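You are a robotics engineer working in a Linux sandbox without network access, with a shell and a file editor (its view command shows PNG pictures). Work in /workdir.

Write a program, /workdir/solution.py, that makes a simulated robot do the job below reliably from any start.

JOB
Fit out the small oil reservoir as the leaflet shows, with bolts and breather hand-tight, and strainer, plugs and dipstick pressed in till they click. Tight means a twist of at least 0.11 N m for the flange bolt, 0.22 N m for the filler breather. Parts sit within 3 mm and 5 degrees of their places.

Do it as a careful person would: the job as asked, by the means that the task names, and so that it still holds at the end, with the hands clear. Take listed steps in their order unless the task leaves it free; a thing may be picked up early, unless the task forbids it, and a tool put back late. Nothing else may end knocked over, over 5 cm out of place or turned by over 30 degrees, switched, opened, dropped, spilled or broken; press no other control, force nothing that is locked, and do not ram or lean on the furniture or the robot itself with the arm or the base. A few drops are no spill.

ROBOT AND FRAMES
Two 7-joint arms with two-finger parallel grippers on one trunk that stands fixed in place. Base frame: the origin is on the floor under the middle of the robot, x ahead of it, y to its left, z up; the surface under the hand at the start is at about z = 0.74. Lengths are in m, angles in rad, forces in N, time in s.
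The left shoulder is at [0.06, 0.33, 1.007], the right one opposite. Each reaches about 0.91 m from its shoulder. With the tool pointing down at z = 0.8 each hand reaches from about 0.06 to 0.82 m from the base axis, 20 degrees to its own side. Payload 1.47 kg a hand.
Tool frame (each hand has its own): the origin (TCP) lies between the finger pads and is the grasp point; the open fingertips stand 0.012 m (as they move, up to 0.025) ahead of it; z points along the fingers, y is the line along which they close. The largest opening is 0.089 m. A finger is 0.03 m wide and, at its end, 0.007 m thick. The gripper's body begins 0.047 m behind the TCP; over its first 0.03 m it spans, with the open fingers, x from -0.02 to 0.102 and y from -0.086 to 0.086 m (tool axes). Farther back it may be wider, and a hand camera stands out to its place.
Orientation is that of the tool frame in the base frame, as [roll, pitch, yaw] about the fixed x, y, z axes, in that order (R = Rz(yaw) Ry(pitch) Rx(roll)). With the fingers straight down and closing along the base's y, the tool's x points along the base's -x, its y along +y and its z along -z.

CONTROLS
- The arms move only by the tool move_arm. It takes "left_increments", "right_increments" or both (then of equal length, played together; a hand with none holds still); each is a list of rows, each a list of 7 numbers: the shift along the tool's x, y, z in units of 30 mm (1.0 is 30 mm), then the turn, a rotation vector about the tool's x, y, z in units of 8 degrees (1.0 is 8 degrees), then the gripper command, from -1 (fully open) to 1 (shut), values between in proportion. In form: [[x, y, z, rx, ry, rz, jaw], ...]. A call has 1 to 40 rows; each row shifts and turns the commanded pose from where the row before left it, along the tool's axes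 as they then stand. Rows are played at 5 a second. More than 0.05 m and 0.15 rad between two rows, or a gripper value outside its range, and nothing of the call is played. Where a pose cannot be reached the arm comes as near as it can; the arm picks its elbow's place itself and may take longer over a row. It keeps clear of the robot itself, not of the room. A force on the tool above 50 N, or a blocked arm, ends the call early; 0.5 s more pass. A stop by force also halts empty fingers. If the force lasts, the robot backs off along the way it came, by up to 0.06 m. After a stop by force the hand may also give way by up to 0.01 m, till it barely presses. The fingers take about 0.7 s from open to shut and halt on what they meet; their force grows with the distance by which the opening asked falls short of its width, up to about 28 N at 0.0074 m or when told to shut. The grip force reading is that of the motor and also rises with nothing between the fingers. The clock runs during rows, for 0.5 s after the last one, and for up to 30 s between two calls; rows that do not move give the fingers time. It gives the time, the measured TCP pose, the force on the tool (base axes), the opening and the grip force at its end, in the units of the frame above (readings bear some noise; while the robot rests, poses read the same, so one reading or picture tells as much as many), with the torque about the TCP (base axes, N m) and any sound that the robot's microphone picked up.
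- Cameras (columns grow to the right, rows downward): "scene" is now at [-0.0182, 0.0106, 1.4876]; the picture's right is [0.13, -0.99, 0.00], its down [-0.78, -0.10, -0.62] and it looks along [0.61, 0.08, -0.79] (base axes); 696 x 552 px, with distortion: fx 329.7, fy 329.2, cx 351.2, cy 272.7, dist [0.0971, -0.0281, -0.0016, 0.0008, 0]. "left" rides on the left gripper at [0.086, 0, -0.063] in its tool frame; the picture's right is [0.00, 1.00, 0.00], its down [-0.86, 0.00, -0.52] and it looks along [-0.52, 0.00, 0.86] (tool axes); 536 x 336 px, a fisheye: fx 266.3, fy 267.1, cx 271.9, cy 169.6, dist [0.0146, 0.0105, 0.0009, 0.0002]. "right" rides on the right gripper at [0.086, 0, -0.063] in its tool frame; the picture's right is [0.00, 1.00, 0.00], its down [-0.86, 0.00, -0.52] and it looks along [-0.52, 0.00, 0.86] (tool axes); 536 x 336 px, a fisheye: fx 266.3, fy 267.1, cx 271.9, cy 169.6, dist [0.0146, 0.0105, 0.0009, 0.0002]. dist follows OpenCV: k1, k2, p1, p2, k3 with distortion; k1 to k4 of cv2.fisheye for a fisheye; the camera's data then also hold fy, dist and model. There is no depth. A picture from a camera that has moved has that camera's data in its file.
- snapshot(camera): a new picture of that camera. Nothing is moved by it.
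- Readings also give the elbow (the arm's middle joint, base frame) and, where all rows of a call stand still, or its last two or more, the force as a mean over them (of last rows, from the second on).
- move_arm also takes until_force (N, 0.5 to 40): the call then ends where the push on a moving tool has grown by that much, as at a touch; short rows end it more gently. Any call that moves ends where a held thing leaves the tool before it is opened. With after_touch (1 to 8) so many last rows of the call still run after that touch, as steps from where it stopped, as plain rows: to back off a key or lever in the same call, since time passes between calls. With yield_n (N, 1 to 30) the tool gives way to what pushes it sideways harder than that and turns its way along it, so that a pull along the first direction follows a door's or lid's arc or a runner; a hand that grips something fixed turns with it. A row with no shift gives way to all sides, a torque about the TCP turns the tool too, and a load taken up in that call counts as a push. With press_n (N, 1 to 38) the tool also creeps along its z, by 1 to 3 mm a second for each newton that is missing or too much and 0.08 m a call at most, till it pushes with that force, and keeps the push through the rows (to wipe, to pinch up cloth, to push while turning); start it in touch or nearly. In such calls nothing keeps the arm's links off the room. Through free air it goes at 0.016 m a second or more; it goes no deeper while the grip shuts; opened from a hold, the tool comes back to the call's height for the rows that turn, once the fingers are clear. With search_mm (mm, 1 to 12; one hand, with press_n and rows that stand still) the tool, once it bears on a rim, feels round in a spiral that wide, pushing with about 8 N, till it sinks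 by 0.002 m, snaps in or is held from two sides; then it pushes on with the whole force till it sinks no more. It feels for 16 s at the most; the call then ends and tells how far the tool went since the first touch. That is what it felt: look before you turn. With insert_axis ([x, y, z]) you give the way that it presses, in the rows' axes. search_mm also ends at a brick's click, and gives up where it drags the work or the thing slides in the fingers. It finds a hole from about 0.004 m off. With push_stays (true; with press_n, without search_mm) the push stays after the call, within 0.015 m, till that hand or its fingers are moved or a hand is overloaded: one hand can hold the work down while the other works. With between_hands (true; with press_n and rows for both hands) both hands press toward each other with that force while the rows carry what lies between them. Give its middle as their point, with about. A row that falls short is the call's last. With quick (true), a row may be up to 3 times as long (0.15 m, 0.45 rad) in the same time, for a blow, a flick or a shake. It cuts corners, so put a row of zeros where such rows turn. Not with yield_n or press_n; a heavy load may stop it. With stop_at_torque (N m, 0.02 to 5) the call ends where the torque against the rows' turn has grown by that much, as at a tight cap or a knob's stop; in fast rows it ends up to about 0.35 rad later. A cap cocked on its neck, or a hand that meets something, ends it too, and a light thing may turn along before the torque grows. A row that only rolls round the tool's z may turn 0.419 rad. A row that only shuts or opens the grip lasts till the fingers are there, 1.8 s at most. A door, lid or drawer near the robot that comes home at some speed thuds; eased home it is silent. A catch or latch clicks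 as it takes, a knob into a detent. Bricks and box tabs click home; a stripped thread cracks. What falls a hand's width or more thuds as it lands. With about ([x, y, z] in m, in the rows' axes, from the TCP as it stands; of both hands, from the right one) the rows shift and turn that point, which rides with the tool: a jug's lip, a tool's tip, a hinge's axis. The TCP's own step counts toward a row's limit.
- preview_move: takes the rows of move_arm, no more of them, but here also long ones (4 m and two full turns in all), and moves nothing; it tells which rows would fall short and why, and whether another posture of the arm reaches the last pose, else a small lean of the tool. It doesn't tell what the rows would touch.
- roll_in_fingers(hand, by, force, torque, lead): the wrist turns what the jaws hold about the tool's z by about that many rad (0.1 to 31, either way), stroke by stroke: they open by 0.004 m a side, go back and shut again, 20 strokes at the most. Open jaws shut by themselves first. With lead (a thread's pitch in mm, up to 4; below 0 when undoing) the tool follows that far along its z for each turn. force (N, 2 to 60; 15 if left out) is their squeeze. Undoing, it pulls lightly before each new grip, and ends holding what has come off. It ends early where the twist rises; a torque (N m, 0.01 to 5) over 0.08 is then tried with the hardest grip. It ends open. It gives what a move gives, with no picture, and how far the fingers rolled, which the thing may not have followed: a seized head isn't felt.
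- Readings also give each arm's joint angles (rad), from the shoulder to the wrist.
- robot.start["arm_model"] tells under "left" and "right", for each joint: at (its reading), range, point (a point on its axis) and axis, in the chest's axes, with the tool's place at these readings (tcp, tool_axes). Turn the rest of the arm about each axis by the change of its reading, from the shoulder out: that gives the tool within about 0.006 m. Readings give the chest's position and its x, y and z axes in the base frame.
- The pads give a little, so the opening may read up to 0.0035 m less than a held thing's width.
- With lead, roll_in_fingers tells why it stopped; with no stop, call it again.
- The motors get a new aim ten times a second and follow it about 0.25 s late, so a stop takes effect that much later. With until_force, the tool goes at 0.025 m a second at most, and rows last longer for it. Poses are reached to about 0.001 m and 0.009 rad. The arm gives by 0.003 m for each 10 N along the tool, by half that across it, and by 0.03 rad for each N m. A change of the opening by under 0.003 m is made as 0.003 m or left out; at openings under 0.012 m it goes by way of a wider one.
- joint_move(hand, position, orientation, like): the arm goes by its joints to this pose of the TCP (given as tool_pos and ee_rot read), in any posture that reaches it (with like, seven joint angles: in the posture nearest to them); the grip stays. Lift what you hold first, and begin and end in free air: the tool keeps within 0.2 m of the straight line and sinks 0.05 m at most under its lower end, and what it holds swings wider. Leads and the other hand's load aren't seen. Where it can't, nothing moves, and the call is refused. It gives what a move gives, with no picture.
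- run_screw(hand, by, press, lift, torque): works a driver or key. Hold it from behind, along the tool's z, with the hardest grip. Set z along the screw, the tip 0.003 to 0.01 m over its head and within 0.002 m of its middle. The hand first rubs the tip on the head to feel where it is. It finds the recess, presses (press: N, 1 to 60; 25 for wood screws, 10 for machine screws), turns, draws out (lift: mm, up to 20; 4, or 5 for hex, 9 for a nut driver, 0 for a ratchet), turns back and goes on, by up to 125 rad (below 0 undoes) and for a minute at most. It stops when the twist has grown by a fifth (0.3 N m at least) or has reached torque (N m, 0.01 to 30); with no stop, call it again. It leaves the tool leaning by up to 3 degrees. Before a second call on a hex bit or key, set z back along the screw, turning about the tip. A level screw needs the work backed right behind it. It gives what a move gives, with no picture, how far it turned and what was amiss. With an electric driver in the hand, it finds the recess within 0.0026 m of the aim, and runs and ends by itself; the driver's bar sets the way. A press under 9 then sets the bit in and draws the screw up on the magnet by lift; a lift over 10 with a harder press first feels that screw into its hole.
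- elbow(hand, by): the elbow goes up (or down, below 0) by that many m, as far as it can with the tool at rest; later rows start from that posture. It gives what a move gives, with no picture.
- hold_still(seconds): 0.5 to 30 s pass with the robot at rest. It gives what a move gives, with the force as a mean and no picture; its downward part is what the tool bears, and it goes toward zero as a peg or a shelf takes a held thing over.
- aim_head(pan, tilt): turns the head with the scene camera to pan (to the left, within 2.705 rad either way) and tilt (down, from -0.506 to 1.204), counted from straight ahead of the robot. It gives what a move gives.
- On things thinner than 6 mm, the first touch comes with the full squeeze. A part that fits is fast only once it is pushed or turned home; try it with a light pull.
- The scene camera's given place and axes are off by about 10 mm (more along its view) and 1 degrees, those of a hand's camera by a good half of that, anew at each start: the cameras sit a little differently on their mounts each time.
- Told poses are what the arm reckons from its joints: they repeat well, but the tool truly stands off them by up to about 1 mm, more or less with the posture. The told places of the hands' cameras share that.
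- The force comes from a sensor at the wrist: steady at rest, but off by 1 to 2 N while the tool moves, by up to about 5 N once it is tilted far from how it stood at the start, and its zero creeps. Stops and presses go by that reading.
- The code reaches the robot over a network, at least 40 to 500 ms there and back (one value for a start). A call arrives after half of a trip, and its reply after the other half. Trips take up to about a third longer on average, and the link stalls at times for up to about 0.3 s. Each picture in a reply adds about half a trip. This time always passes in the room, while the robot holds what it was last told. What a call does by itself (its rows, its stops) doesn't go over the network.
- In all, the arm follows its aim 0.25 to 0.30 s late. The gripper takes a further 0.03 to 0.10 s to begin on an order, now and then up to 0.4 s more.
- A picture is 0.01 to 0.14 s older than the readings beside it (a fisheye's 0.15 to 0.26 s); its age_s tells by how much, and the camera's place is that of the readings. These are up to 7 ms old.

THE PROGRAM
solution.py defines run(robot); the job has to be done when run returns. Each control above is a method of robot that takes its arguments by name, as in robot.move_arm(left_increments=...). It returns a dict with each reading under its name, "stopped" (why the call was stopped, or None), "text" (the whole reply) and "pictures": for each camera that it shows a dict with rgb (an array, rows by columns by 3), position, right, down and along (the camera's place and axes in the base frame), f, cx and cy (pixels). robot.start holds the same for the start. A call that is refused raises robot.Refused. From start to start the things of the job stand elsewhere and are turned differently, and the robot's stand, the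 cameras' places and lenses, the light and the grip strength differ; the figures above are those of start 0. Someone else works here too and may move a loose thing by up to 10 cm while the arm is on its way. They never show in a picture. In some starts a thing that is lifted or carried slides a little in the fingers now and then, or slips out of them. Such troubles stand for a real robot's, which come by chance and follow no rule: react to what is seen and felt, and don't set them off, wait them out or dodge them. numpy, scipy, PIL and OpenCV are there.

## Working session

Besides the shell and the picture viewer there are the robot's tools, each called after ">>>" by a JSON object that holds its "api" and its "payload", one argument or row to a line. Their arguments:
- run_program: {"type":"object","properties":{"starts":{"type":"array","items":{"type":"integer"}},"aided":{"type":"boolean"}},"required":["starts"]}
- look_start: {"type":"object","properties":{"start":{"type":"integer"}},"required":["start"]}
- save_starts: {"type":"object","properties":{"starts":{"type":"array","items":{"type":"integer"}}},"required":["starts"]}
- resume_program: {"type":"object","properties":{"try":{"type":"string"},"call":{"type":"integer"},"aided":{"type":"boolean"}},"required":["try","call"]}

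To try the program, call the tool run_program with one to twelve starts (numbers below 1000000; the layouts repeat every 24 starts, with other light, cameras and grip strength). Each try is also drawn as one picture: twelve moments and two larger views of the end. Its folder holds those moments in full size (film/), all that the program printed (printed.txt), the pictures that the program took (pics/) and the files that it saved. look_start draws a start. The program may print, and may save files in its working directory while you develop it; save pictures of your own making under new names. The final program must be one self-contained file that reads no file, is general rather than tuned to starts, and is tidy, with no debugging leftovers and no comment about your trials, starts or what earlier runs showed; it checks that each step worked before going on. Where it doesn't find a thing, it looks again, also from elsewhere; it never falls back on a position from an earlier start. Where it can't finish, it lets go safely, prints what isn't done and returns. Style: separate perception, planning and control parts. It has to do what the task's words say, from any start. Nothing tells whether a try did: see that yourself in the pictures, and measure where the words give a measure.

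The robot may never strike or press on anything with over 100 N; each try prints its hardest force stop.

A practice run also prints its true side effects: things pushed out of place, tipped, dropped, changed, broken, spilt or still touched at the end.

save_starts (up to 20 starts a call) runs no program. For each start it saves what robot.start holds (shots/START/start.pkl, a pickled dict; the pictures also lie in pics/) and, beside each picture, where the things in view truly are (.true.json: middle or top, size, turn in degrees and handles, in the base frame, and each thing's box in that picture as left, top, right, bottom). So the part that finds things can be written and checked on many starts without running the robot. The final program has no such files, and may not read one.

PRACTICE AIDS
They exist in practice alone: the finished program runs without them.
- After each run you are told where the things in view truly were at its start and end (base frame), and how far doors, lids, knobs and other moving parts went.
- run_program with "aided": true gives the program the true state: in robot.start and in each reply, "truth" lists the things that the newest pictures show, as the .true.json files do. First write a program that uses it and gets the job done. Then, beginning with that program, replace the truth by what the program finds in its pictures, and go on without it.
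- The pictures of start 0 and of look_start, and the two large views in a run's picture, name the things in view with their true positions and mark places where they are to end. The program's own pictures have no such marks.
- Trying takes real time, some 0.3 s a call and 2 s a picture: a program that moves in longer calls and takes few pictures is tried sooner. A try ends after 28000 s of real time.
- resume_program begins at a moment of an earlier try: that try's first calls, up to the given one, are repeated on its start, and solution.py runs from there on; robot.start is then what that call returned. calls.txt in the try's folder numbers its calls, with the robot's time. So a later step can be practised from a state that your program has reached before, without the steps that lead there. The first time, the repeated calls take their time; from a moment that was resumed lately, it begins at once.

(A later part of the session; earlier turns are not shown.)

View /workdir/tmp/m.png

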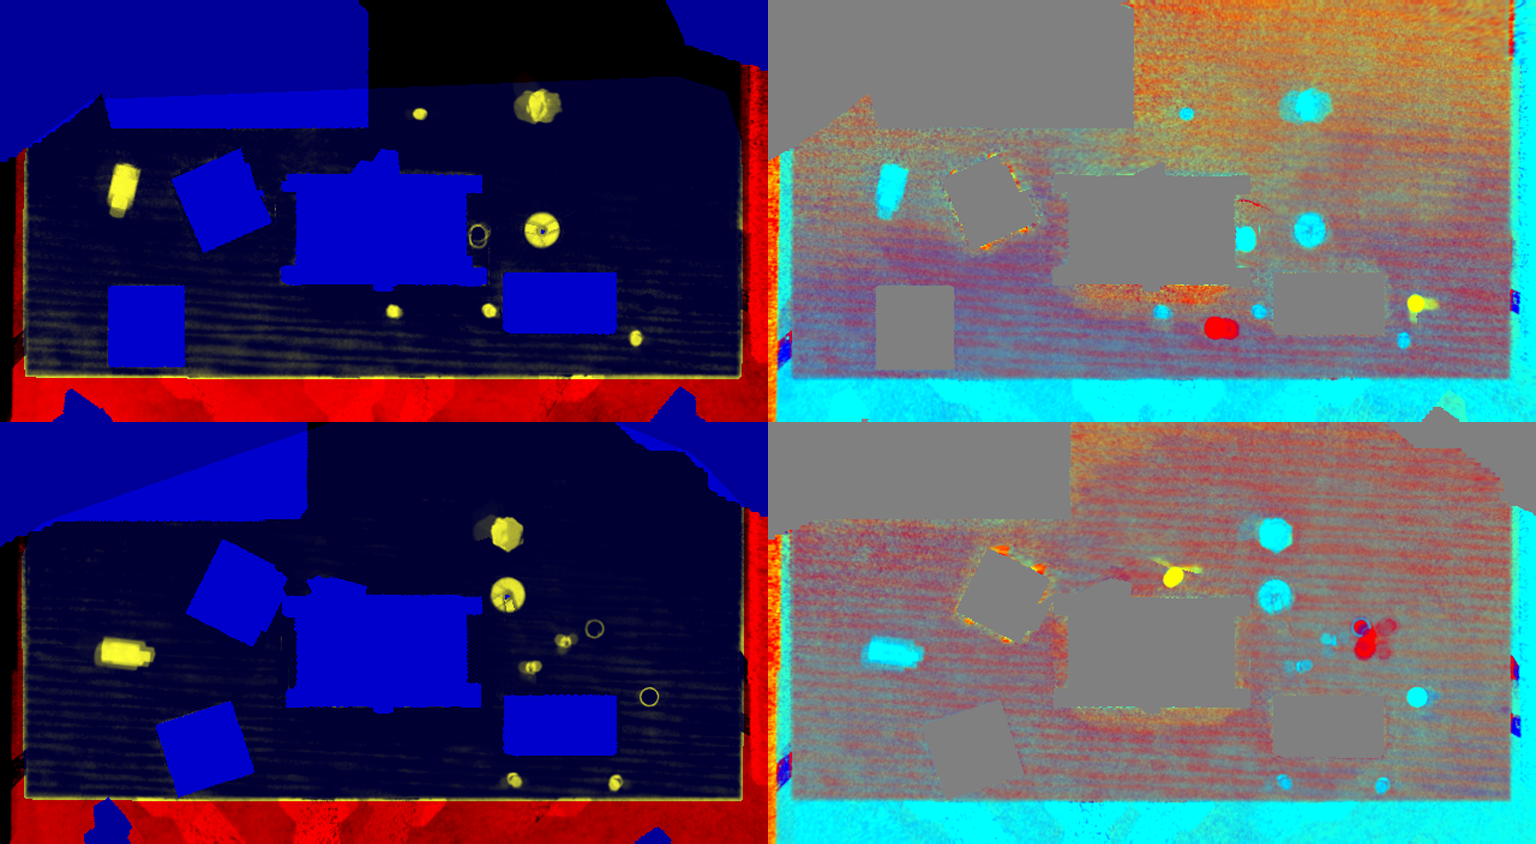

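```bash
cd /workdir && ls -la . src dev && wc -l src/* dev/*.py && cat dev/build.sh && cat src/a_geometry.py
```

```text
.:
total 108
drwxr-xr-x  9 agent agent  4096 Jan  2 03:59 .
drwxr-xr-x 22 root  root   4096 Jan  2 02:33 ..
-rw-r--r--  1 agent agent 27489 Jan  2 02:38 alltruth.txt
drwxr-xr-x  2 agent agent  4096 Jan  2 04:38 dev
drwxr-xr-x  2 agent agent  4096 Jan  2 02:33 pics
drwxr-xr-x 31 agent agent  4096 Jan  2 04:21 runs
drwxr-xr-x 26 agent agent  4096 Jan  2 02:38 shots
-rw-r--r--  1 agent agent 43977 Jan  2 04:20 solution.py
drwxr-xr-x  2 agent agent  4096 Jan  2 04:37 src
drwxr-xr-x  3 agent agent  4096 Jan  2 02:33 start0
drwxr-xr-x  2 agent agent  4096 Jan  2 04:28 tmp

dev:
total 152
drwxr-xr-x 2 agent agent 4096 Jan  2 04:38 .
drwxr-xr-x 9 agent agent 4096 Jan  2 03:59 ..
-rw-r--r-- 1 agent agent 5229 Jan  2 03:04 base.py
-rwxr-xr-x 1 agent agent  357 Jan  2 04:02 build.sh
-rw-r--r-- 1 agent agent 1499 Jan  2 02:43 e1.py
-rw-r--r-- 1 agent agent 1149 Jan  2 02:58 e2.py
-rw-r--r-- 1 agent agent 3418 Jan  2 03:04 e3.py
-rw-r--r-- 1 agent agent 3131 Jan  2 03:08 e4.py
-rw-r--r-- 1 agent agent 1809 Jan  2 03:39 e5.py
-rw-r--r-- 1 agent agent 2934 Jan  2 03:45 e6.py
-rw-r--r-- 1 agent agent 3590 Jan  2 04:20 j_collect.py
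-rw-r--r-- 1 agent agent  806 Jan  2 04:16 j_settle.py
-rw-r--r-- 1 agent agent 2790 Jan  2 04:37 lib.py
-rw-r--r-- 1 agent agent 2179 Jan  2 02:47 m1.py
-rw-r--r-- 1 agent agent 1605 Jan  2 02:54 m2.py
-rw-r--r-- 1 agent agent 2393 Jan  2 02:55 m3.py
-rw-r--r-- 1 agent agent 1384 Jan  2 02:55 m4.py
-rw-r--r-- 1 agent agent 1397 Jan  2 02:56 m5.py
-rw-r--r-- 1 agent agent  933 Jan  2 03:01 m6.py
-rw-r--r-- 1 agent agent 1230 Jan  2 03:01 m7.py
-rw-r--r-- 1 agent agent 4233 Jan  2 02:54 met.py
-rw-r--r-- 1 agent agent  747 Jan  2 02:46 mont.py
-rw-r--r-- 1 agent agent 1914 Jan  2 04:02 rec.py
-rw-r--r-- 1 agent agent  656 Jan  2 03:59 t1.py
-rw-r--r-- 1 agent agent 1773 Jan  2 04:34 t10.py
-rw-r--r-- 1 agent agent 1511 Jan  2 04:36 t11.py
-rw-r--r-- 1 agent agent 1724 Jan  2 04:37 t12.py
-rw-r--r-- 1 agent agent  963 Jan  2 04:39 t13.py
-rw-r--r-- 1 agent agent  909 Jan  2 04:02 t2.py
-rw-r--r-- 1 agent agent  553 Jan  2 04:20 t3.py
-rw-r--r-- 1 agent agent  291 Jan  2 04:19 t4.py
-rw-r--r-- 1 agent agent  570 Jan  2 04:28 t5.py
-rw-r--r-- 1 agent agent 1751 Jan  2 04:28 t6.py
-rw-r--r-- 1 agent agent 2326 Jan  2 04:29 t7.py
-rw-r--r-- 1 agent agent  627 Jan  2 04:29 t8.py
-rw-r--r-- 1 agent agent 1068 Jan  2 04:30 t9.py

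src:
total 68
drwxr-xr-x 2 agent agent  4096 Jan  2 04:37 .
drwxr-xr-x 9 agent agent  4096 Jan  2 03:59 ..
-rw-r--r-- 1 agent agent  8706 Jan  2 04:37 a_geometry.py
-rw-r--r-- 1 agent agent  6928 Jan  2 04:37 b_shapes.py
-rw-r--r-- 1 agent agent 12084 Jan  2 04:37 c_perception.py
-rw-r--r-- 1 agent agent  7598 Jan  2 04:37 d_finding.py
-rw-r--r-- 1 agent agent  9325 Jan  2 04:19 e_planning.py
-rw-r--r-- 1 agent agent  6201 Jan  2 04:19 g_control.py
   231 src/a_geometry.py
   131 src/b_shapes.py
   226 src/c_perception.py
   135 src/d_finding.py
   176 src/e_planning.py
   143 src/g_control.py
    90 dev/base.py
    33 dev/e1.py
    16 dev/e2.py
    31 dev/e3.py
    38 dev/e4.py
    28 dev/e5.py
    47 dev/e6.py
    51 dev/j_collect.py
    15 dev/j_settle.py
    45 dev/lib.py
    25 dev/m1.py
    23 dev/m2.py
    40 dev/m3.py
    15 dev/m4.py
    24 dev/m5.py
    15 dev/m6.py
    19 dev/m7.py
    71 dev/met.py
    14 dev/mont.py
    30 dev/rec.py
    11 dev/t1.py
    23 dev/t10.py
    26 dev/t11.py
    24 dev/t12.py
    11 dev/t13.py
    11 dev/t2.py
    10 dev/t3.py
     5 dev/t4.py
     9 dev/t5.py
    27 dev/t6.py
    33 dev/t7.py
    10 dev/t8.py
    17 dev/t9.py
  1929 total
#!/bin/bash
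# build.sh [job file replacing the real job] ; "final" leaves the recorder out
cd /workdir
if [ "$1" = final ]; then cat src/*.py > solution.py
elif [ -n "$1" ]; then cat src/*.py $1 dev/rec.py > solution.py
else cat src/*.py dev/rec.py > solution.py; fi
python3 -c "import ast;ast.parse(open('/workdir/solution.py').read())"; wc -l solution.py
"""Fit out the oil reservoir: strainer, gasket, cover, bolts, screen, breather, plugs, dipstick.

The file has five parts: geometry, the known shapes, perception, planning, control, and then
the job that ties them together. Lengths are in m and angles in rad.
"""
from copy import copy
from dataclasses import dataclass, field, replace
from functools import cached_property, lru_cache

import cv2
import numpy as np
from scipy import ndimage
from scipy.optimize import least_squares
from scipy.spatial.transform import Rotation

MM = 0.001
DEG = np.pi / 180
UP = np.array([0.0, 0.0, 1.0])


class Trouble(Exception):
    """A step did not go as planned; whoever catches this looks again and retries."""


# ======================================================================================
# Geometry
# ======================================================================================

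def unit(v):
    return v / np.maximum(np.linalg.norm(v, axis=-1, keepdims=True), 1e-12)


def wrap(angle, period=2 * np.pi):
    return (angle + period / 2) % period - period / 2


def bearing(v):
    return np.arctan2(v[..., 1], v[..., 0])


def level(angle):
    """The level unit vector with this bearing."""
    return np.stack([np.cos(angle), np.sin(angle), np.zeros_like(angle)], -1)


def turn(rotvec):
    return Rotation.from_rotvec(rotvec).as_matrix()


def rotvec_of(matrix):
    return Rotation.from_matrix(matrix).as_rotvec()


def about_z(angle):
    return turn(np.multiply.outer(angle, UP))


def grid(*axes):
    """All combinations of the given values, one to a row."""
    return np.stack(np.meshgrid(*axes, indexing="ij"), -1).reshape(-1, len(axes))


def span(low, high, step):
    """Evenly spaced values from low to high, at most step apart."""
    return np.linspace(low, high, int(np.ceil((high - low) / step - 1e-9)) + 1)


@dataclass(frozen=True, eq=False)
class Frame:
    """A rigid placement: where the origin is and how the axes (columns) point."""
    at: np.ndarray
    axes: np.ndarray = field(default_factory=lambda: np.eye(3))

    def out(self, points):
        return points @ self.axes.T + self.at

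    def into(self, points):
        return (points - self.at) @ self.axes

    def __matmul__(self, other):
        return Frame(self.out(other.at), self.axes @ other.axes)

    def inverse(self):
        return Frame(-self.at @ self.axes, self.axes.T)

    def moved(self, shift, rotvec=(0, 0, 0)):
        return Frame(self.at + shift, turn(rotvec) @ self.axes)

    @property
    def axis(self):
        return self.axes[:, 2]

    @property
    def tilt(self):
        return np.arccos(np.clip(self.axes[2, 2], -1, 1))

    @property
    def yaw(self):
        return bearing(self.axes[:, 0])


# A tool pose is [x, y, z, heading, lean]. The jaws always close along a level line. The heading
# is the bearing of the camera's side of the hand; with a lean above 0 the fingers point that way.

def tool_axes(poses):
    poses = np.asarray(poses)
    ahead, lean = level(poses[..., 3]), poses[..., 4, None]
    x = ahead * np.cos(lean) + UP * np.sin(lean)
    z = ahead * np.sin(lean) - UP * np.cos(lean)
    return np.stack([x, np.cross(z, x), z], -1)


def tool_frame(pose):
    return Frame(np.array(pose[:3], float), tool_axes(pose))


def pose_of(frame):
    heading = bearing(frame.axes[:, 1]) + np.pi / 2
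    return np.r_[frame.at, wrap(heading), np.arctan2(frame.axis @ level(heading), -frame.axis[2])]


def poses_holding(local, targets, headings, leans):
    """Tool poses that put the points `local` (tool axes) at `targets`."""
    poses = np.zeros((len(headings), 5))
    poses[:, 3], poses[:, 4] = headings, leans
    poses[:, :3] = targets - (tool_axes(poses) @ np.asarray(local)[..., None])[..., 0]
    return poses


def raised(poses, height):
    return poses + np.multiply.outer(height, [0, 0, 1, 0, 0])


class Solid:
    """A convex body between two level outlines; a round one has no upright edges."""

    def __init__(self, bottom, top, round_=False):
        self.bottom, self.top, self.round = bottom, top, round_
        self.corners = np.vstack([bottom, top])
        sides = unit(np.cross(np.roll(bottom, -1, 0) - bottom, top - bottom))
        self.normals = np.vstack([sides, UP, -UP])
        self.offsets = np.r_[(sides * bottom).sum(1), top[0, 2], -bottom[0, 2]]

    def hides(self, points, eye):
        """Which points this body hides from the eye."""
        closing = unit(eye - points) @ self.normals.T
        with np.errstate(divide="ignore", invalid="ignore"):
            meets = (self.offsets - points @ self.normals.T) / closing
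        enters = np.where(closing < 0, meets, 0).max(1).clip(0)
        leaves = np.where(closing >= 0, meets, np.inf).min(1)
        return leaves - enters > 0.5 * MM

    def edges(self):
        """Its edges as (starts, ends) of straight pieces."""
        rims = [(rim, np.roll(rim, -1, 0)) for rim in (self.bottom, self.top)]
        return rims if self.round else rims + [(self.bottom, self.top)]

    def faces(self):
        """The outlines of its faces, with points enough to be drawn through a fisheye."""
        sides = np.stack([self.bottom, np.roll(self.bottom, -1, 0), np.roll(self.top, -1, 0), self.top], 1)
        steps = np.arange(0, 1, 1 if self.round else 1 / 8)[:, None]
        return [(corners[:, :, None] + steps * (np.roll(corners, -1, 1) - corners)[:, :, None]).reshape(len(corners), -1, 3)
                for corners in (sides, np.array([self.bottom, self.top]))]

    def flanks(self, eye):
        """The two lines at which a round body's side turns away from the eye."""
        low, high = self.bottom.mean(0), self.top.mean(0)
        r_low, r_high = np.linalg.norm(self.bottom[0] - low), np.linalg.norm(self.top[0] - high)
        r_eye = r_low + (r_high - r_low) * (eye[2] - low[2]) / (high[2] - low[2])
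        cosine = r_eye / max(np.linalg.norm((eye - low)[:2]), 1e-9)
        if abs(cosine) >= 1:
            return np.zeros((0, 3)), np.zeros((0, 3))
        outward = level(bearing(eye - low) + np.arccos(cosine) * np.array([-1, 1]))
        return low + r_low * outward, high + r_high * outward


def ring(radius, z, x=0, y=0, count=None):
    """A level outline; all arguments in mm."""
    count = count or int(np.clip(radius * 3, 20, 60))
    return (level(np.arange(count) * 2 * np.pi / count) * radius + [x, y, z]) * MM


def drum(radius, z0, z1, x=0, y=0, top_radius=None):
    bottom = ring(radius, z0, x, y)
    return Solid(bottom, ring(top_radius or radius, z1, x, y, len(bottom)), round_=True)


def hexagon(across_flats, z0, z1):
    """A hexagonal prism with two of its flats facing along y."""
    return Solid(*(ring(across_flats / np.sqrt(3), z, count=6) for z in (z0, z1)))


def block(x0, x1, y0, y1, z0, z1):
    return Solid(*(np.array([[x0, y0, z], [x1, y0, z], [x1, y1, z], [x0, y1, z]]) * MM for z in (z0, z1)))


def sample_lines(starts, ends, step):
    """Points along straight pieces, with each point's direction and the length it stands for."""
    lengths = np.linalg.norm(ends - starts, axis=1)
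    counts = np.maximum(1, np.round(lengths / step)).astype(int)
    line = np.repeat(np.arange(len(starts)), counts)
    along = (np.arange(len(line)) - np.repeat(np.cumsum(counts) - counts, counts) + 0.5) / counts[line]
    return (starts[line] + along[:, None] * (ends - starts)[line], unit(ends - starts)[line],
            (lengths / counts)[line])


class Shape:
    """Solids, with further outlines (holes, rings) on their faces. z is the axis, upward as fitted."""

    def __init__(self, solids, marks=(), drawn=None, step=2 * MM):
        self.solids, self.step = solids, step
        self.drawn = solids if drawn is None else drawn
        lines = [edge for solid in self.drawn for edge in solid.edges()]
        lines += [(mark, np.roll(mark, -1, 0)) for mark in marks]
        self.samples = sample_lines(*(np.vstack(ends) for ends in zip(*lines)), step)
        self.corners = np.vstack([solid.corners for solid in solids])
        self.radius = np.linalg.norm(self.corners, axis=1).max()

    def hides(self, points, eye):
        return np.any([solid.hides(points, eye) for solid in self.solids], 0)

    def outline(self, eye):
        """Points, directions and lengths of the edges that show from the eye (own axes)."""
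        samples = self.samples
        flanks = [solid.flanks(eye) for solid in self.drawn if solid.round]
        if flanks:
            extra = sample_lines(*(np.vstack(ends) for ends in zip(*flanks)), self.step)
            samples = [np.concatenate(pair) for pair in zip(samples, extra)]
        shown = ~self.hides(samples[0], eye)
        return [values[shown] for values in samples]
```

```bash
cd /workdir && cat src/b_shapes.py src/c_perception.py
```

```text
# ======================================================================================
# The known shapes (their measures in mm)
# ======================================================================================

BOLT_HOLES = [(50.8, 46.8), (-50.8, -46.8), (50.8, -46.8), (-50.8, 46.8)]    # crosswise
DOWELS = [(55, 0), (-55, 0)]
BLUE_PORT, RED_PORT, DIPSTICK_PORT = (43.8, -103.8), (-43.8, -103.8), (0, 103.7)
BENCH_BELOW_FLANGE = 136 * MM

# The reservoir's origin is the middle of its flange's face.
FLANGE = block(-66, 66, -62, 62, -5, 0)
PORTS = [drum(14.2, -5, 7.3, *BLUE_PORT), drum(11.8, -5, 7.3, *RED_PORT), drum(10.5, -5, 10.4, *DIPSTICK_PORT)]
FEET = [solid for x in (-77.5, 77.5) for y in (-148, 148)
        for solid in (block(x - 13, x + 13, y - 13, y + 13, -136, -132), drum(9, -132, -124, x, y))]
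TANK = Shape(
    [FLANGE, *PORTS, *FEET, *(drum(3, 0, 13.4, *at) for at in DOWELS), block(-88, 88, -135, 135, -136, -5),
     block(-99, -88, -12, 12, -136, -105), block(-26, 26, 135, 148, -100, -35)],
    drawn=[],
    marks=[FLANGE.top, ring(42, 0), *(ring(5.1, 0, *at) for at in BOLT_HOLES), *(port.top for port in PORTS),
           ring(9.7, 7.3, *BLUE_PORT), ring(7.2, 7.3, *RED_PORT), ring(7.9, 10.4, *DIPSTICK_PORT),
           ring(20.3, -4.9, *BLUE_PORT), ring(17.9, -4.9, *RED_PORT)], step=3 * MM)


@dataclass(frozen=True, eq=False)
class Kind:
    """A sort of loose thing. Its origin is half way up its axis."""
    name: str
    shape: Shape
    tint: tuple                         # how its colour differs from the bench's, see View.tints
    painted: slice = field(default_factory=lambda: slice(None))     # the solids that have this colour
    period: float = 0                   # the turn about its axis after which it looks the same; 0 if round
    tilts: tuple = (0,)                 # of its axis, in the ways that it can rest
    lift: float = 0                     # how high it stands on its own support

    @property
    def paint(self):
        return np.vstack([solid.corners for solid in self.shape.solids[self.painted]])

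    @property
    def anchor(self):
        """The middle of its painted part."""
        return (self.paint.min(0) + self.paint.max(0)) / 2


def plate_holes(z):
    return [*(ring(5.5, z, *at) for at in BOLT_HOLES), *(ring(3.6, z, *at) for at in DOWELS)]


def plug(name, tint, shank, collar, knob):
    return Kind(name, Shape([drum(shank, -12, -2.3), drum(collar, -2.3, 0), drum(knob, 0, 12)]), tint,
                tilts=(0, 97.6 * DEG, np.pi))


def leaflet_slice(z0, z1):
    """A layer of the leaflet, which leans back on its prop."""
    return Solid(*(block(-210, 210, -96.5 + 0.504 * (z + 132.5), 96.5, z, z + 1).bottom for z in (z0, z1)))


STEEL = (-0.34, 0.09)
STRAINER = Kind("strainer", Shape([drum(21, -40, -22), drum(20.3, -22, 18), drum(21, 18, 23.5), hexagon(22, 23.5, 40)],
                                  [ring(10, -40)], step=3 * MM), STEEL, period=60 * DEG, tilts=(0, 90 * DEG, np.pi))
GASKET = Kind("gasket", Shape([block(-66, 66, -62, 62, -1.5, 1.5)], [ring(42, 1.5), *plate_holes(1.5)], step=4 * MM),
              (0.26, 0.03), period=np.pi, lift=14 * MM)
COVER = Kind("cover", Shape([block(-66, 66, -62, 62, -13, -10), drum(16.5, -10, 13)],
                            [ring(12, 13), ring(27, -9), *plate_holes(-10)], step=4 * MM), STEEL, slice(1), np.pi)
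BOLT = Kind("bolt", Shape([drum(3.3, -11.75, -8, top_radius=5), drum(5, -8, -0.25), drum(10.5, -0.25, 1.75),
                           hexagon(17, 1.75, 11.75)]), STEEL, slice(2, 4), 60 * DEG, (0, 101 * DEG, np.pi))
SCREEN = Kind("screen", Shape([drum(10, -18, 10.5), drum(15.5, 10.5, 18)], [ring(10, 18)]), (0.6, -0.41),
              tilts=(0, 79 * DEG, np.pi))
BREATHER = Kind("breather", Shape([drum(24, -23, -2.3), hexagon(45.6, -2.3, 13), drum(21, 13, 19),
                                   drum(21, 19, 23, top_radius=18)], [ring(14, 23)], step=3 * MM),
                STEEL, slice(1, 4), 60 * DEG, (0, 90 * DEG, np.pi))
BLUE_PLUG = plug("blue plug", (-1.35, 0.26), 9.2, 13.8, 12.2)
RED_PLUG = plug("red plug", (0.95, 1.1), 6.5, 11.3, 9.7)
DIPSTICK = Kind("dipstick", Shape([drum(2.5, -56, 22), drum(7.5, 22, 32), drum(11, 32, 35), drum(10, 35, 50),
                                   drum(12, 50, 54.5), drum(12, 54.5, 56, top_radius=10.7)]),
                (0.93, -0.9), slice(2, 6), tilts=(0, 87 * DEG), lift=12 * MM)
STAND = Kind("dipstick stand", Shape([drum(29, -50, -40), drum(10.5, -40, 50)], step=3 * MM), STEEL, slice(1))
HOLDER = Kind("holder", Shape([block(-90, 90, -46, 46, -11, 11)],
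                              [*(ring(6, 11, x, -22) for x in (-66, -22, 22, 66)), ring(8.3, 11, -44, 24),
                               ring(10.8, 11, 22, 24)], step=5 * MM), (0.085, -0.012), period=2 * np.pi)
REST = Kind("gasket rest", Shape([block(-72, 72, 26, 40, -7, 7), block(-72, 72, -40, -26, -7, 7),
                                  block(-9, 9, -26, 26, -7, -2)]), HOLDER.tint)
LEAFLET = Kind("leaflet", Shape([block(-210, 210, -95, -50, -132.5, -132), *map(leaflet_slice, *np.add.outer(
    [0, 26.5], np.arange(-132.5, 132, 26.5)))], drawn=[], step=10 * MM, marks=[np.array(
        [[-210, -96.5, -132.5], [210, -96.5, -132.5], [210, 37, 132.5], [-210, 37, 132.5]]) * MM]),
    STEEL, slice(1), 2 * np.pi)

# The gripper, in its tool frame.
OPENING = 88.7 * MM
CAMERA_AT = np.array([0.086, 0.0, -0.063])
CAMERA_DIP = 31.2 * DEG


def fingertip(gap):
    """How far the fingertips stand ahead of the TCP at this opening."""
    return np.sqrt(0.055 ** 2 - (gap / 2 - 0.0089) ** 2) - 0.02984


@lru_cache(maxsize=None)
def fingers(gap_mm):
    """The fingers and their linkage, as the hand's camera sees them."""
    inner, tip, outer = gap_mm / 2, fingertip(gap_mm * MM) / MM, 51 + 0.4 * gap_mm
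    pieces = [(15, inner, inner + 7.5, tip - 10, tip), (15, inner, inner + 13, tip - 32, tip - 10),
              (17, inner, inner + 24, tip - 48, tip - 32), (19, inner, outer, -110, tip - 48)]
    return Shape([block(-x, x, *sorted((side * y0, side * y1)), z0, z1)
                  for x, y0, y1, z0, z1 in pieces for side in (-1, 1)], step=0.1)


def skin(solids, step):
    """Points all over the faces of these blocks."""
    points = []
    for solid in solids:
        low, high = solid.corners.min(0), solid.corners.max(0)
        cloud = grid(*(span(a, b, step) for a, b in zip(low, high)))
        points.append(cloud[(np.isclose(cloud, low) | np.isclose(cloud, high)).any(1)])
    return np.vstack(points)


HAND_BODY = skin([block(-30, 30, -52, 52, -80, -47), block(-38, 38, -52, 52, -150, -80),
                  block(-58, -38, -17, 17, -120, -78), block(30, 111, -16, 16, -110, -45),
                  block(-50, 50, -50, 50, -300, -150)], 16 * MM)


@lru_cache(maxsize=None)
def hand_cloud(gap_mm):
    pieces = fingers(gap_mm).solids
    return np.vstack([skin(pieces[:4], 7.5 * MM), skin(pieces[4:], 14 * MM), HAND_BODY])


# ======================================================================================
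# Perception
# ======================================================================================

CHANCE_EDGE = 0.25      # an outline with less support than this speaks against a placement


class View:
    """One picture, with the camera's place and the things that stand in the camera's way."""
    BINS = 8

    def __init__(self, picture, tool=None, gap=OPENING, mount=np.zeros(6), bench_tint=(0, 0)):
        self.rgb, self.lens, self.tool, self.bench_tint = picture["rgb"], picture, tool, bench_tint
        axes = np.c_[picture["right"], picture["down"], picture["along"]]
        self.told = Frame(np.array(picture["position"], float), Rotation.from_matrix(axes).as_matrix())
        self.fingers = [] if tool is None else [(fingers(round(gap / MM)), tool)]
        self.size = np.array(self.rgb.shape[1::-1])
        self.image = cv2.GaussianBlur(np.log(self.rgb.astype(np.float32) + 24), (0, 0), 0.6)
        self.tank = None        # where this view alone shows the reservoir
        self.mount(mount)

    def mount(self, error):
        """Correct the camera's told place by a shift and a turn in its own axes."""
        self.camera = self.told @ Frame(error[:3], turn(error[3:]))
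        self.silhouettes = {}

    def project(self, points):
        x, y, z = np.moveaxis(self.camera.into(points), -1, 0)
        k = self.lens["dist"]
        if len(k) == 4:
            off_axis = np.hypot(x, y) + 1e-12
            angle = np.arctan2(off_axis, z)
            scale = angle * np.polyval([*k[::-1], 1], angle ** 2) / off_axis
            u, v = x * scale, y * scale
        else:
            x, y = np.clip([x, y] / np.maximum(z, 1e-3), -1.6, 1.6)
            r2 = x * x + y * y
            scale = 1 + r2 * (k[0] + r2 * (k[1] + r2 * k[4]))
            u = x * scale + 2 * k[2] * x * y + k[3] * (r2 + 2 * x * x)
            v = y * scale + 2 * k[3] * x * y + k[2] * (r2 + 2 * y * y)
        return np.stack([self.lens["f"] * u + self.lens["cx"], self.lens["fy"] * v + self.lens["cy"]], -1)

    def in_picture(self, pixels, border=4):
        centred = np.abs(pixels - (self.size - 1) / 2)
        return (centred < self.size / 2 - border).all(-1) & (centred.sum(-1) < self.size.sum() / 2 - 45)

    def silhouette(self, shape, frame):
        """The pixels that this thing covers."""
        if (shape, frame) not in self.silhouettes:
            mask = np.zeros(self.size[::-1], np.uint8)
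            for faces in (frame.out(faces) for solid in shape.solids for faces in solid.faces()):
                ahead = (self.camera.into(faces)[..., 2] > 0).any(1)
                for face in np.round(self.project(faces[ahead]).clip(-4000, 4000)).astype(np.int32):
                    cv2.fillPoly(mask, [face], 1)
            self.silhouettes[shape, frame] = mask
        return self.silhouettes[shape, frame]

    def shows(self, points, screens=()):
        """The points' pixels, and which are in plain view; `screens` are (shape, frame) pairs."""
        pixels = self.project(points)
        shown = self.in_picture(pixels)
        u, v = np.where(shown[:, None], pixels + 0.5, 0).astype(int).T
        for shape, frame in [*self.fingers, *screens]:
            behind = shown & (self.silhouette(shape, frame)[v, u] > 0)
            if behind.any():
                shown[behind] = ~shape.hides(frame.into(points[behind]), frame.into(self.camera.at))
        return pixels, shown

    def sample(self, image, pixels):
        pixels = pixels.astype(np.float32)
        return cv2.remap(image, pixels[..., 0], pixels[..., 1], cv2.INTER_LINEAR, borderMode=cv2.BORDER_REPLICATE)

    @cached_property
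    def tints(self):
        """Each pixel's colour regardless of brightness: red against blue, and both against green."""
        red, green, blue = np.moveaxis(cv2.GaussianBlur(np.log(self.rgb.astype(np.float32) + 8), (0, 0), 0.7), 2, 0)
        return np.dstack([red - blue, red + blue - 2 * green])

    def likeness(self, tint):
        """How much each pixel differs from the bench in the way of this tint, from 0 to 1."""
        tint = np.array(tint) / np.dot(tint, tint)
        along, across = np.moveaxis((self.tints - self.bench_tint) @ np.array([tint, tint[::-1] * [-1, 1]]).T, 2, 0)
        return ((along / 0.8).clip(0, 1) * (3 - along).clip(0, 1)
                * np.exp(-(across / (0.12 + 0.25 * along.clip(0))) ** 2)).astype(np.float32)

    @cached_property
    def edges(self):
        """For each of BINS directions, how clear an edge across it is at each pixel (0 to 1)."""
        gx, gy = (cv2.Sobel(self.image, -1, *order, scale=1 / 8) for order in ((1, 0), (0, 1)))
        slopes = [np.sqrt(((np.cos(a) * gx + np.sin(a) * gy) ** 2).mean(2), dtype=np.float32)
                  for a in np.arange(self.BINS) * np.pi / self.BINS]
        clear = [np.maximum(slope - 0.9 * slopes[i - self.BINS // 2] - 0.008, 0) for i, slope in enumerate(slopes)]
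        return np.array([cv2.GaussianBlur(c / (c + 0.025), (0, 0), 0.7) for c in clear])


@dataclass
class Trace:
    """A shape's outline as it should show in one view."""
    points: np.ndarray      # base frame
    pixels: np.ndarray
    normals: np.ndarray     # in the picture, across the edge
    lengths: np.ndarray     # pixels of edge that each point stands for
    slopes: np.ndarray      # pixels for each metre of shift, (n, 2, 3)


def trace(view, shape, frame, screens=()):
    points, directions, lengths = shape.outline(frame.into(view.camera.at))
    points, directions = frame.out(points), directions @ frame.axes.T
    pixels, shown = view.shows(points, screens)
    points, directions, lengths, pixels = points[shown], directions[shown], lengths[shown], pixels[shown]
    slopes = (view.project(points[:, None] + 1e-5 * np.eye(3)) - pixels[:, None]).transpose(0, 2, 1) / 1e-5
    along = (slopes @ directions[..., None])[..., 0]
    return Trace(points, pixels, unit(along[:, ::-1] * [1, -1]), lengths * np.linalg.norm(along, axis=1), slopes)


def edge_support(view, outline, shifts=np.zeros((1, 3))):
    """For each shift of the shape, the pixels of its outline that lie on a clear edge."""
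    moved = outline.pixels[..., None] + outline.slopes @ shifts.T
    u, v = (np.clip(moved[:, i] + 0.5, 0, view.size[i] - 1).astype(np.int32) for i in (0, 1))
    bins = np.round(bearing(outline.normals) * view.BINS / np.pi).astype(int) % view.BINS
    return outline.lengths @ view.edges[bins[:, None], v, u]


def share_seen(views, shape, frame, screens=()):
    """How much of the shape's outline the pictures bear out, from 0 to 1."""
    outlines = [trace(view, shape, frame, screens) for view in views]
    return (sum(edge_support(view, outline)[0] for view, outline in zip(views, outlines))
            / max(sum(outline.lengths.sum() for outline in outlines), 20))


def search(views, shape, frames, shifts, screens=()):
    """The best score and placement among these frames, each tried at all these small shifts."""
    scores = np.zeros((len(frames), len(shifts)))
    for i, frame in enumerate(frames):
        for view in views:
            outline = trace(view, shape, frame, screens)
            scores[i] += edge_support(view, outline, shifts) - CHANCE_EDGE * outline.lengths.sum()
    i, j = np.unravel_index(scores.argmax(), scores.shape)
    return scores[i, j], frames[i].moved(shifts[j])


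def edge_offsets(view, outline, reach):
    """How far the picture's edge lies from each outline point, and how much to trust that."""
    steps = np.arange(-reach - 1, reach + 1.01, 0.5)
    across = outline.pixels[:, None] + steps[:, None] * outline.normals[:, None]
    along = (outline.normals[:, ::-1] * [1, -1])[:, None]
    profile = sum(view.sample(view.image, across + k * along) for k in (-1, 0, 1)) / 3
    slope = np.sqrt(((profile[:, 2:] - profile[:, :-2]) ** 2).mean(2))
    before, here, after, steps = slope[:, :-2], slope[:, 1:-1], slope[:, 2:], steps[2:-2]
    merit = np.where((here >= before) & (here >= after), here / (here + 0.05), 0)
    pick = (merit / (1 + 0.5 * (steps / reach) ** 2)).argmax(1)
    before, here, after, merit = (a[np.arange(len(pick)), pick] for a in (before, here, after, merit))
    offsets = steps[pick] + 0.25 * (before - after) / np.minimum(before - 2 * here + after, -1e-6)
    return offsets, np.where(here > 0.015, merit, 0) * np.minimum(outline.lengths, 3)


def fit(views, shape, frame, freedoms, screens=(), reaches=(3, 2.5, 2, 1.5, 1.5)):
    """Move the shape onto the pictures' edges.

    Each row of `freedoms` is a shift and a turn (base axes) that it is about as likely to be off by.
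    """
    total = np.zeros(len(freedoms))
    for reach in reaches:
        rows, offsets, weights = [], [], []
        for view in views:
            outline = trace(view, shape, frame, screens)
            if len(outline.points) > 5:
                pull = (outline.normals[:, None] @ outline.slopes)[:, 0]
                rows.append(np.c_[pull, np.cross(outline.points - frame.at, pull)] @ freedoms.T)
                found = edge_offsets(view, outline, reach)
                offsets.append(found[0])
                weights.append(found[1])
        if not rows:
            break
        rows, offsets, weights = np.vstack(rows), np.concatenate(offsets), np.concatenate(weights)
        step = np.zeros(len(freedoms))
        for _ in range(4):
            trust = 0.3 * weights / (1 + ((offsets - rows @ step) / (0.4 * reach)) ** 2)
            step = np.linalg.solve((rows.T * trust) @ rows + np.eye(len(step)), rows.T @ (trust * offsets) - total)
        total += step
        frame = frame.moved(*np.split(step @ freedoms, 2))
    return frame


def find_tank(view, bench):
    """The reservoir's rough place in the scene picture: a bright flange round a dark opening."""
    step = 2 * MM
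    x, y = np.meshgrid(span(-0.08, 0.08, step), span(-0.13, 0.13, step), indexing="ij")
    pattern = np.where((np.abs(x) < 0.066) & (np.abs(y) < 0.062), 1.0, 0.3) * (np.hypot(x, y) > 0.042)
    xs, ys = span(0.2, 0.95, step), span(-0.5, 0.5, step)
    plane = grid(xs, ys, [bench + BENCH_BELOW_FLANGE]).reshape(len(xs), len(ys), 3)
    blue = view.sample(view.rgb[..., 2].astype(np.float32), view.project(plane))
    match = cv2.matchTemplate(blue, pattern.astype(np.float32), cv2.TM_CCOEFF_NORMED)
    i, j = np.unravel_index(np.argmax(match), match.shape)
    return Frame(plane[i + len(x) // 2, j + x.shape[1] // 2]), match[i, j]


def tank_in_view(view, guess, reach):
    """The reservoir's place as this one view alone shows it, and the share of its edges found."""
    tiles, ray = grid(*[span(-reach, reach, 0.02)] * 2, [0]), unit(guess.at - view.camera.at)
    frames = [guess.moved(tile, UP * yaw * DEG) for tile in tiles for yaw in span(-6, 6, 2)]
    shifts = grid(*[span(-0.011, 0.011, 2 * MM)] * 2, span(-0.016, 0.016, 4 * MM)) @ np.array([[1, 0, 0], [0, 1, 0], ray])
    frame = search([view], TANK, frames, shifts)[1]
    frame = fit([view], TANK, frame, np.diag([0.01] * 3 + [0.002, 0.002, 0.02]), reaches=(6, 5, 4))
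    frame = fit([view], TANK, frame, np.diag([0.01] * 3 + [0.02] * 3))
    return frame, share_seen([view], TANK, frame)


def calibrate(views, guess, height_doubt):
    """The camera's mounting error and the reservoir's place that best explain these views of it."""
    points = TANK.samples[0][::8]
    seen = [view.project(view.tank.out(points)) for view in views]
    doubts = np.array([0.005] * 3 + [0.012] * 3 + [0.05, 0.05, height_doubt, 0.2])
    views = [copy(view) for view in views]

    def misfit(x):
        tank = Frame(guess.at + x[6:9], about_z(x[9]))
        for view in views:
            view.mount(x[:6])
        errors = [(view.project(tank.out(points)) - pixels).ravel() for view, pixels in zip(views, seen)]
        return np.r_[np.concatenate(errors) * 0.4, x / doubts]

    best = least_squares(misfit, np.zeros(10), x_scale=1e-3)
    error = np.sqrt(np.mean(best.fun[:-10] ** 2)) / 0.4
    return best.x[:6], Frame(guess.at + best.x[6:9], about_z(best.x[9])), error
```

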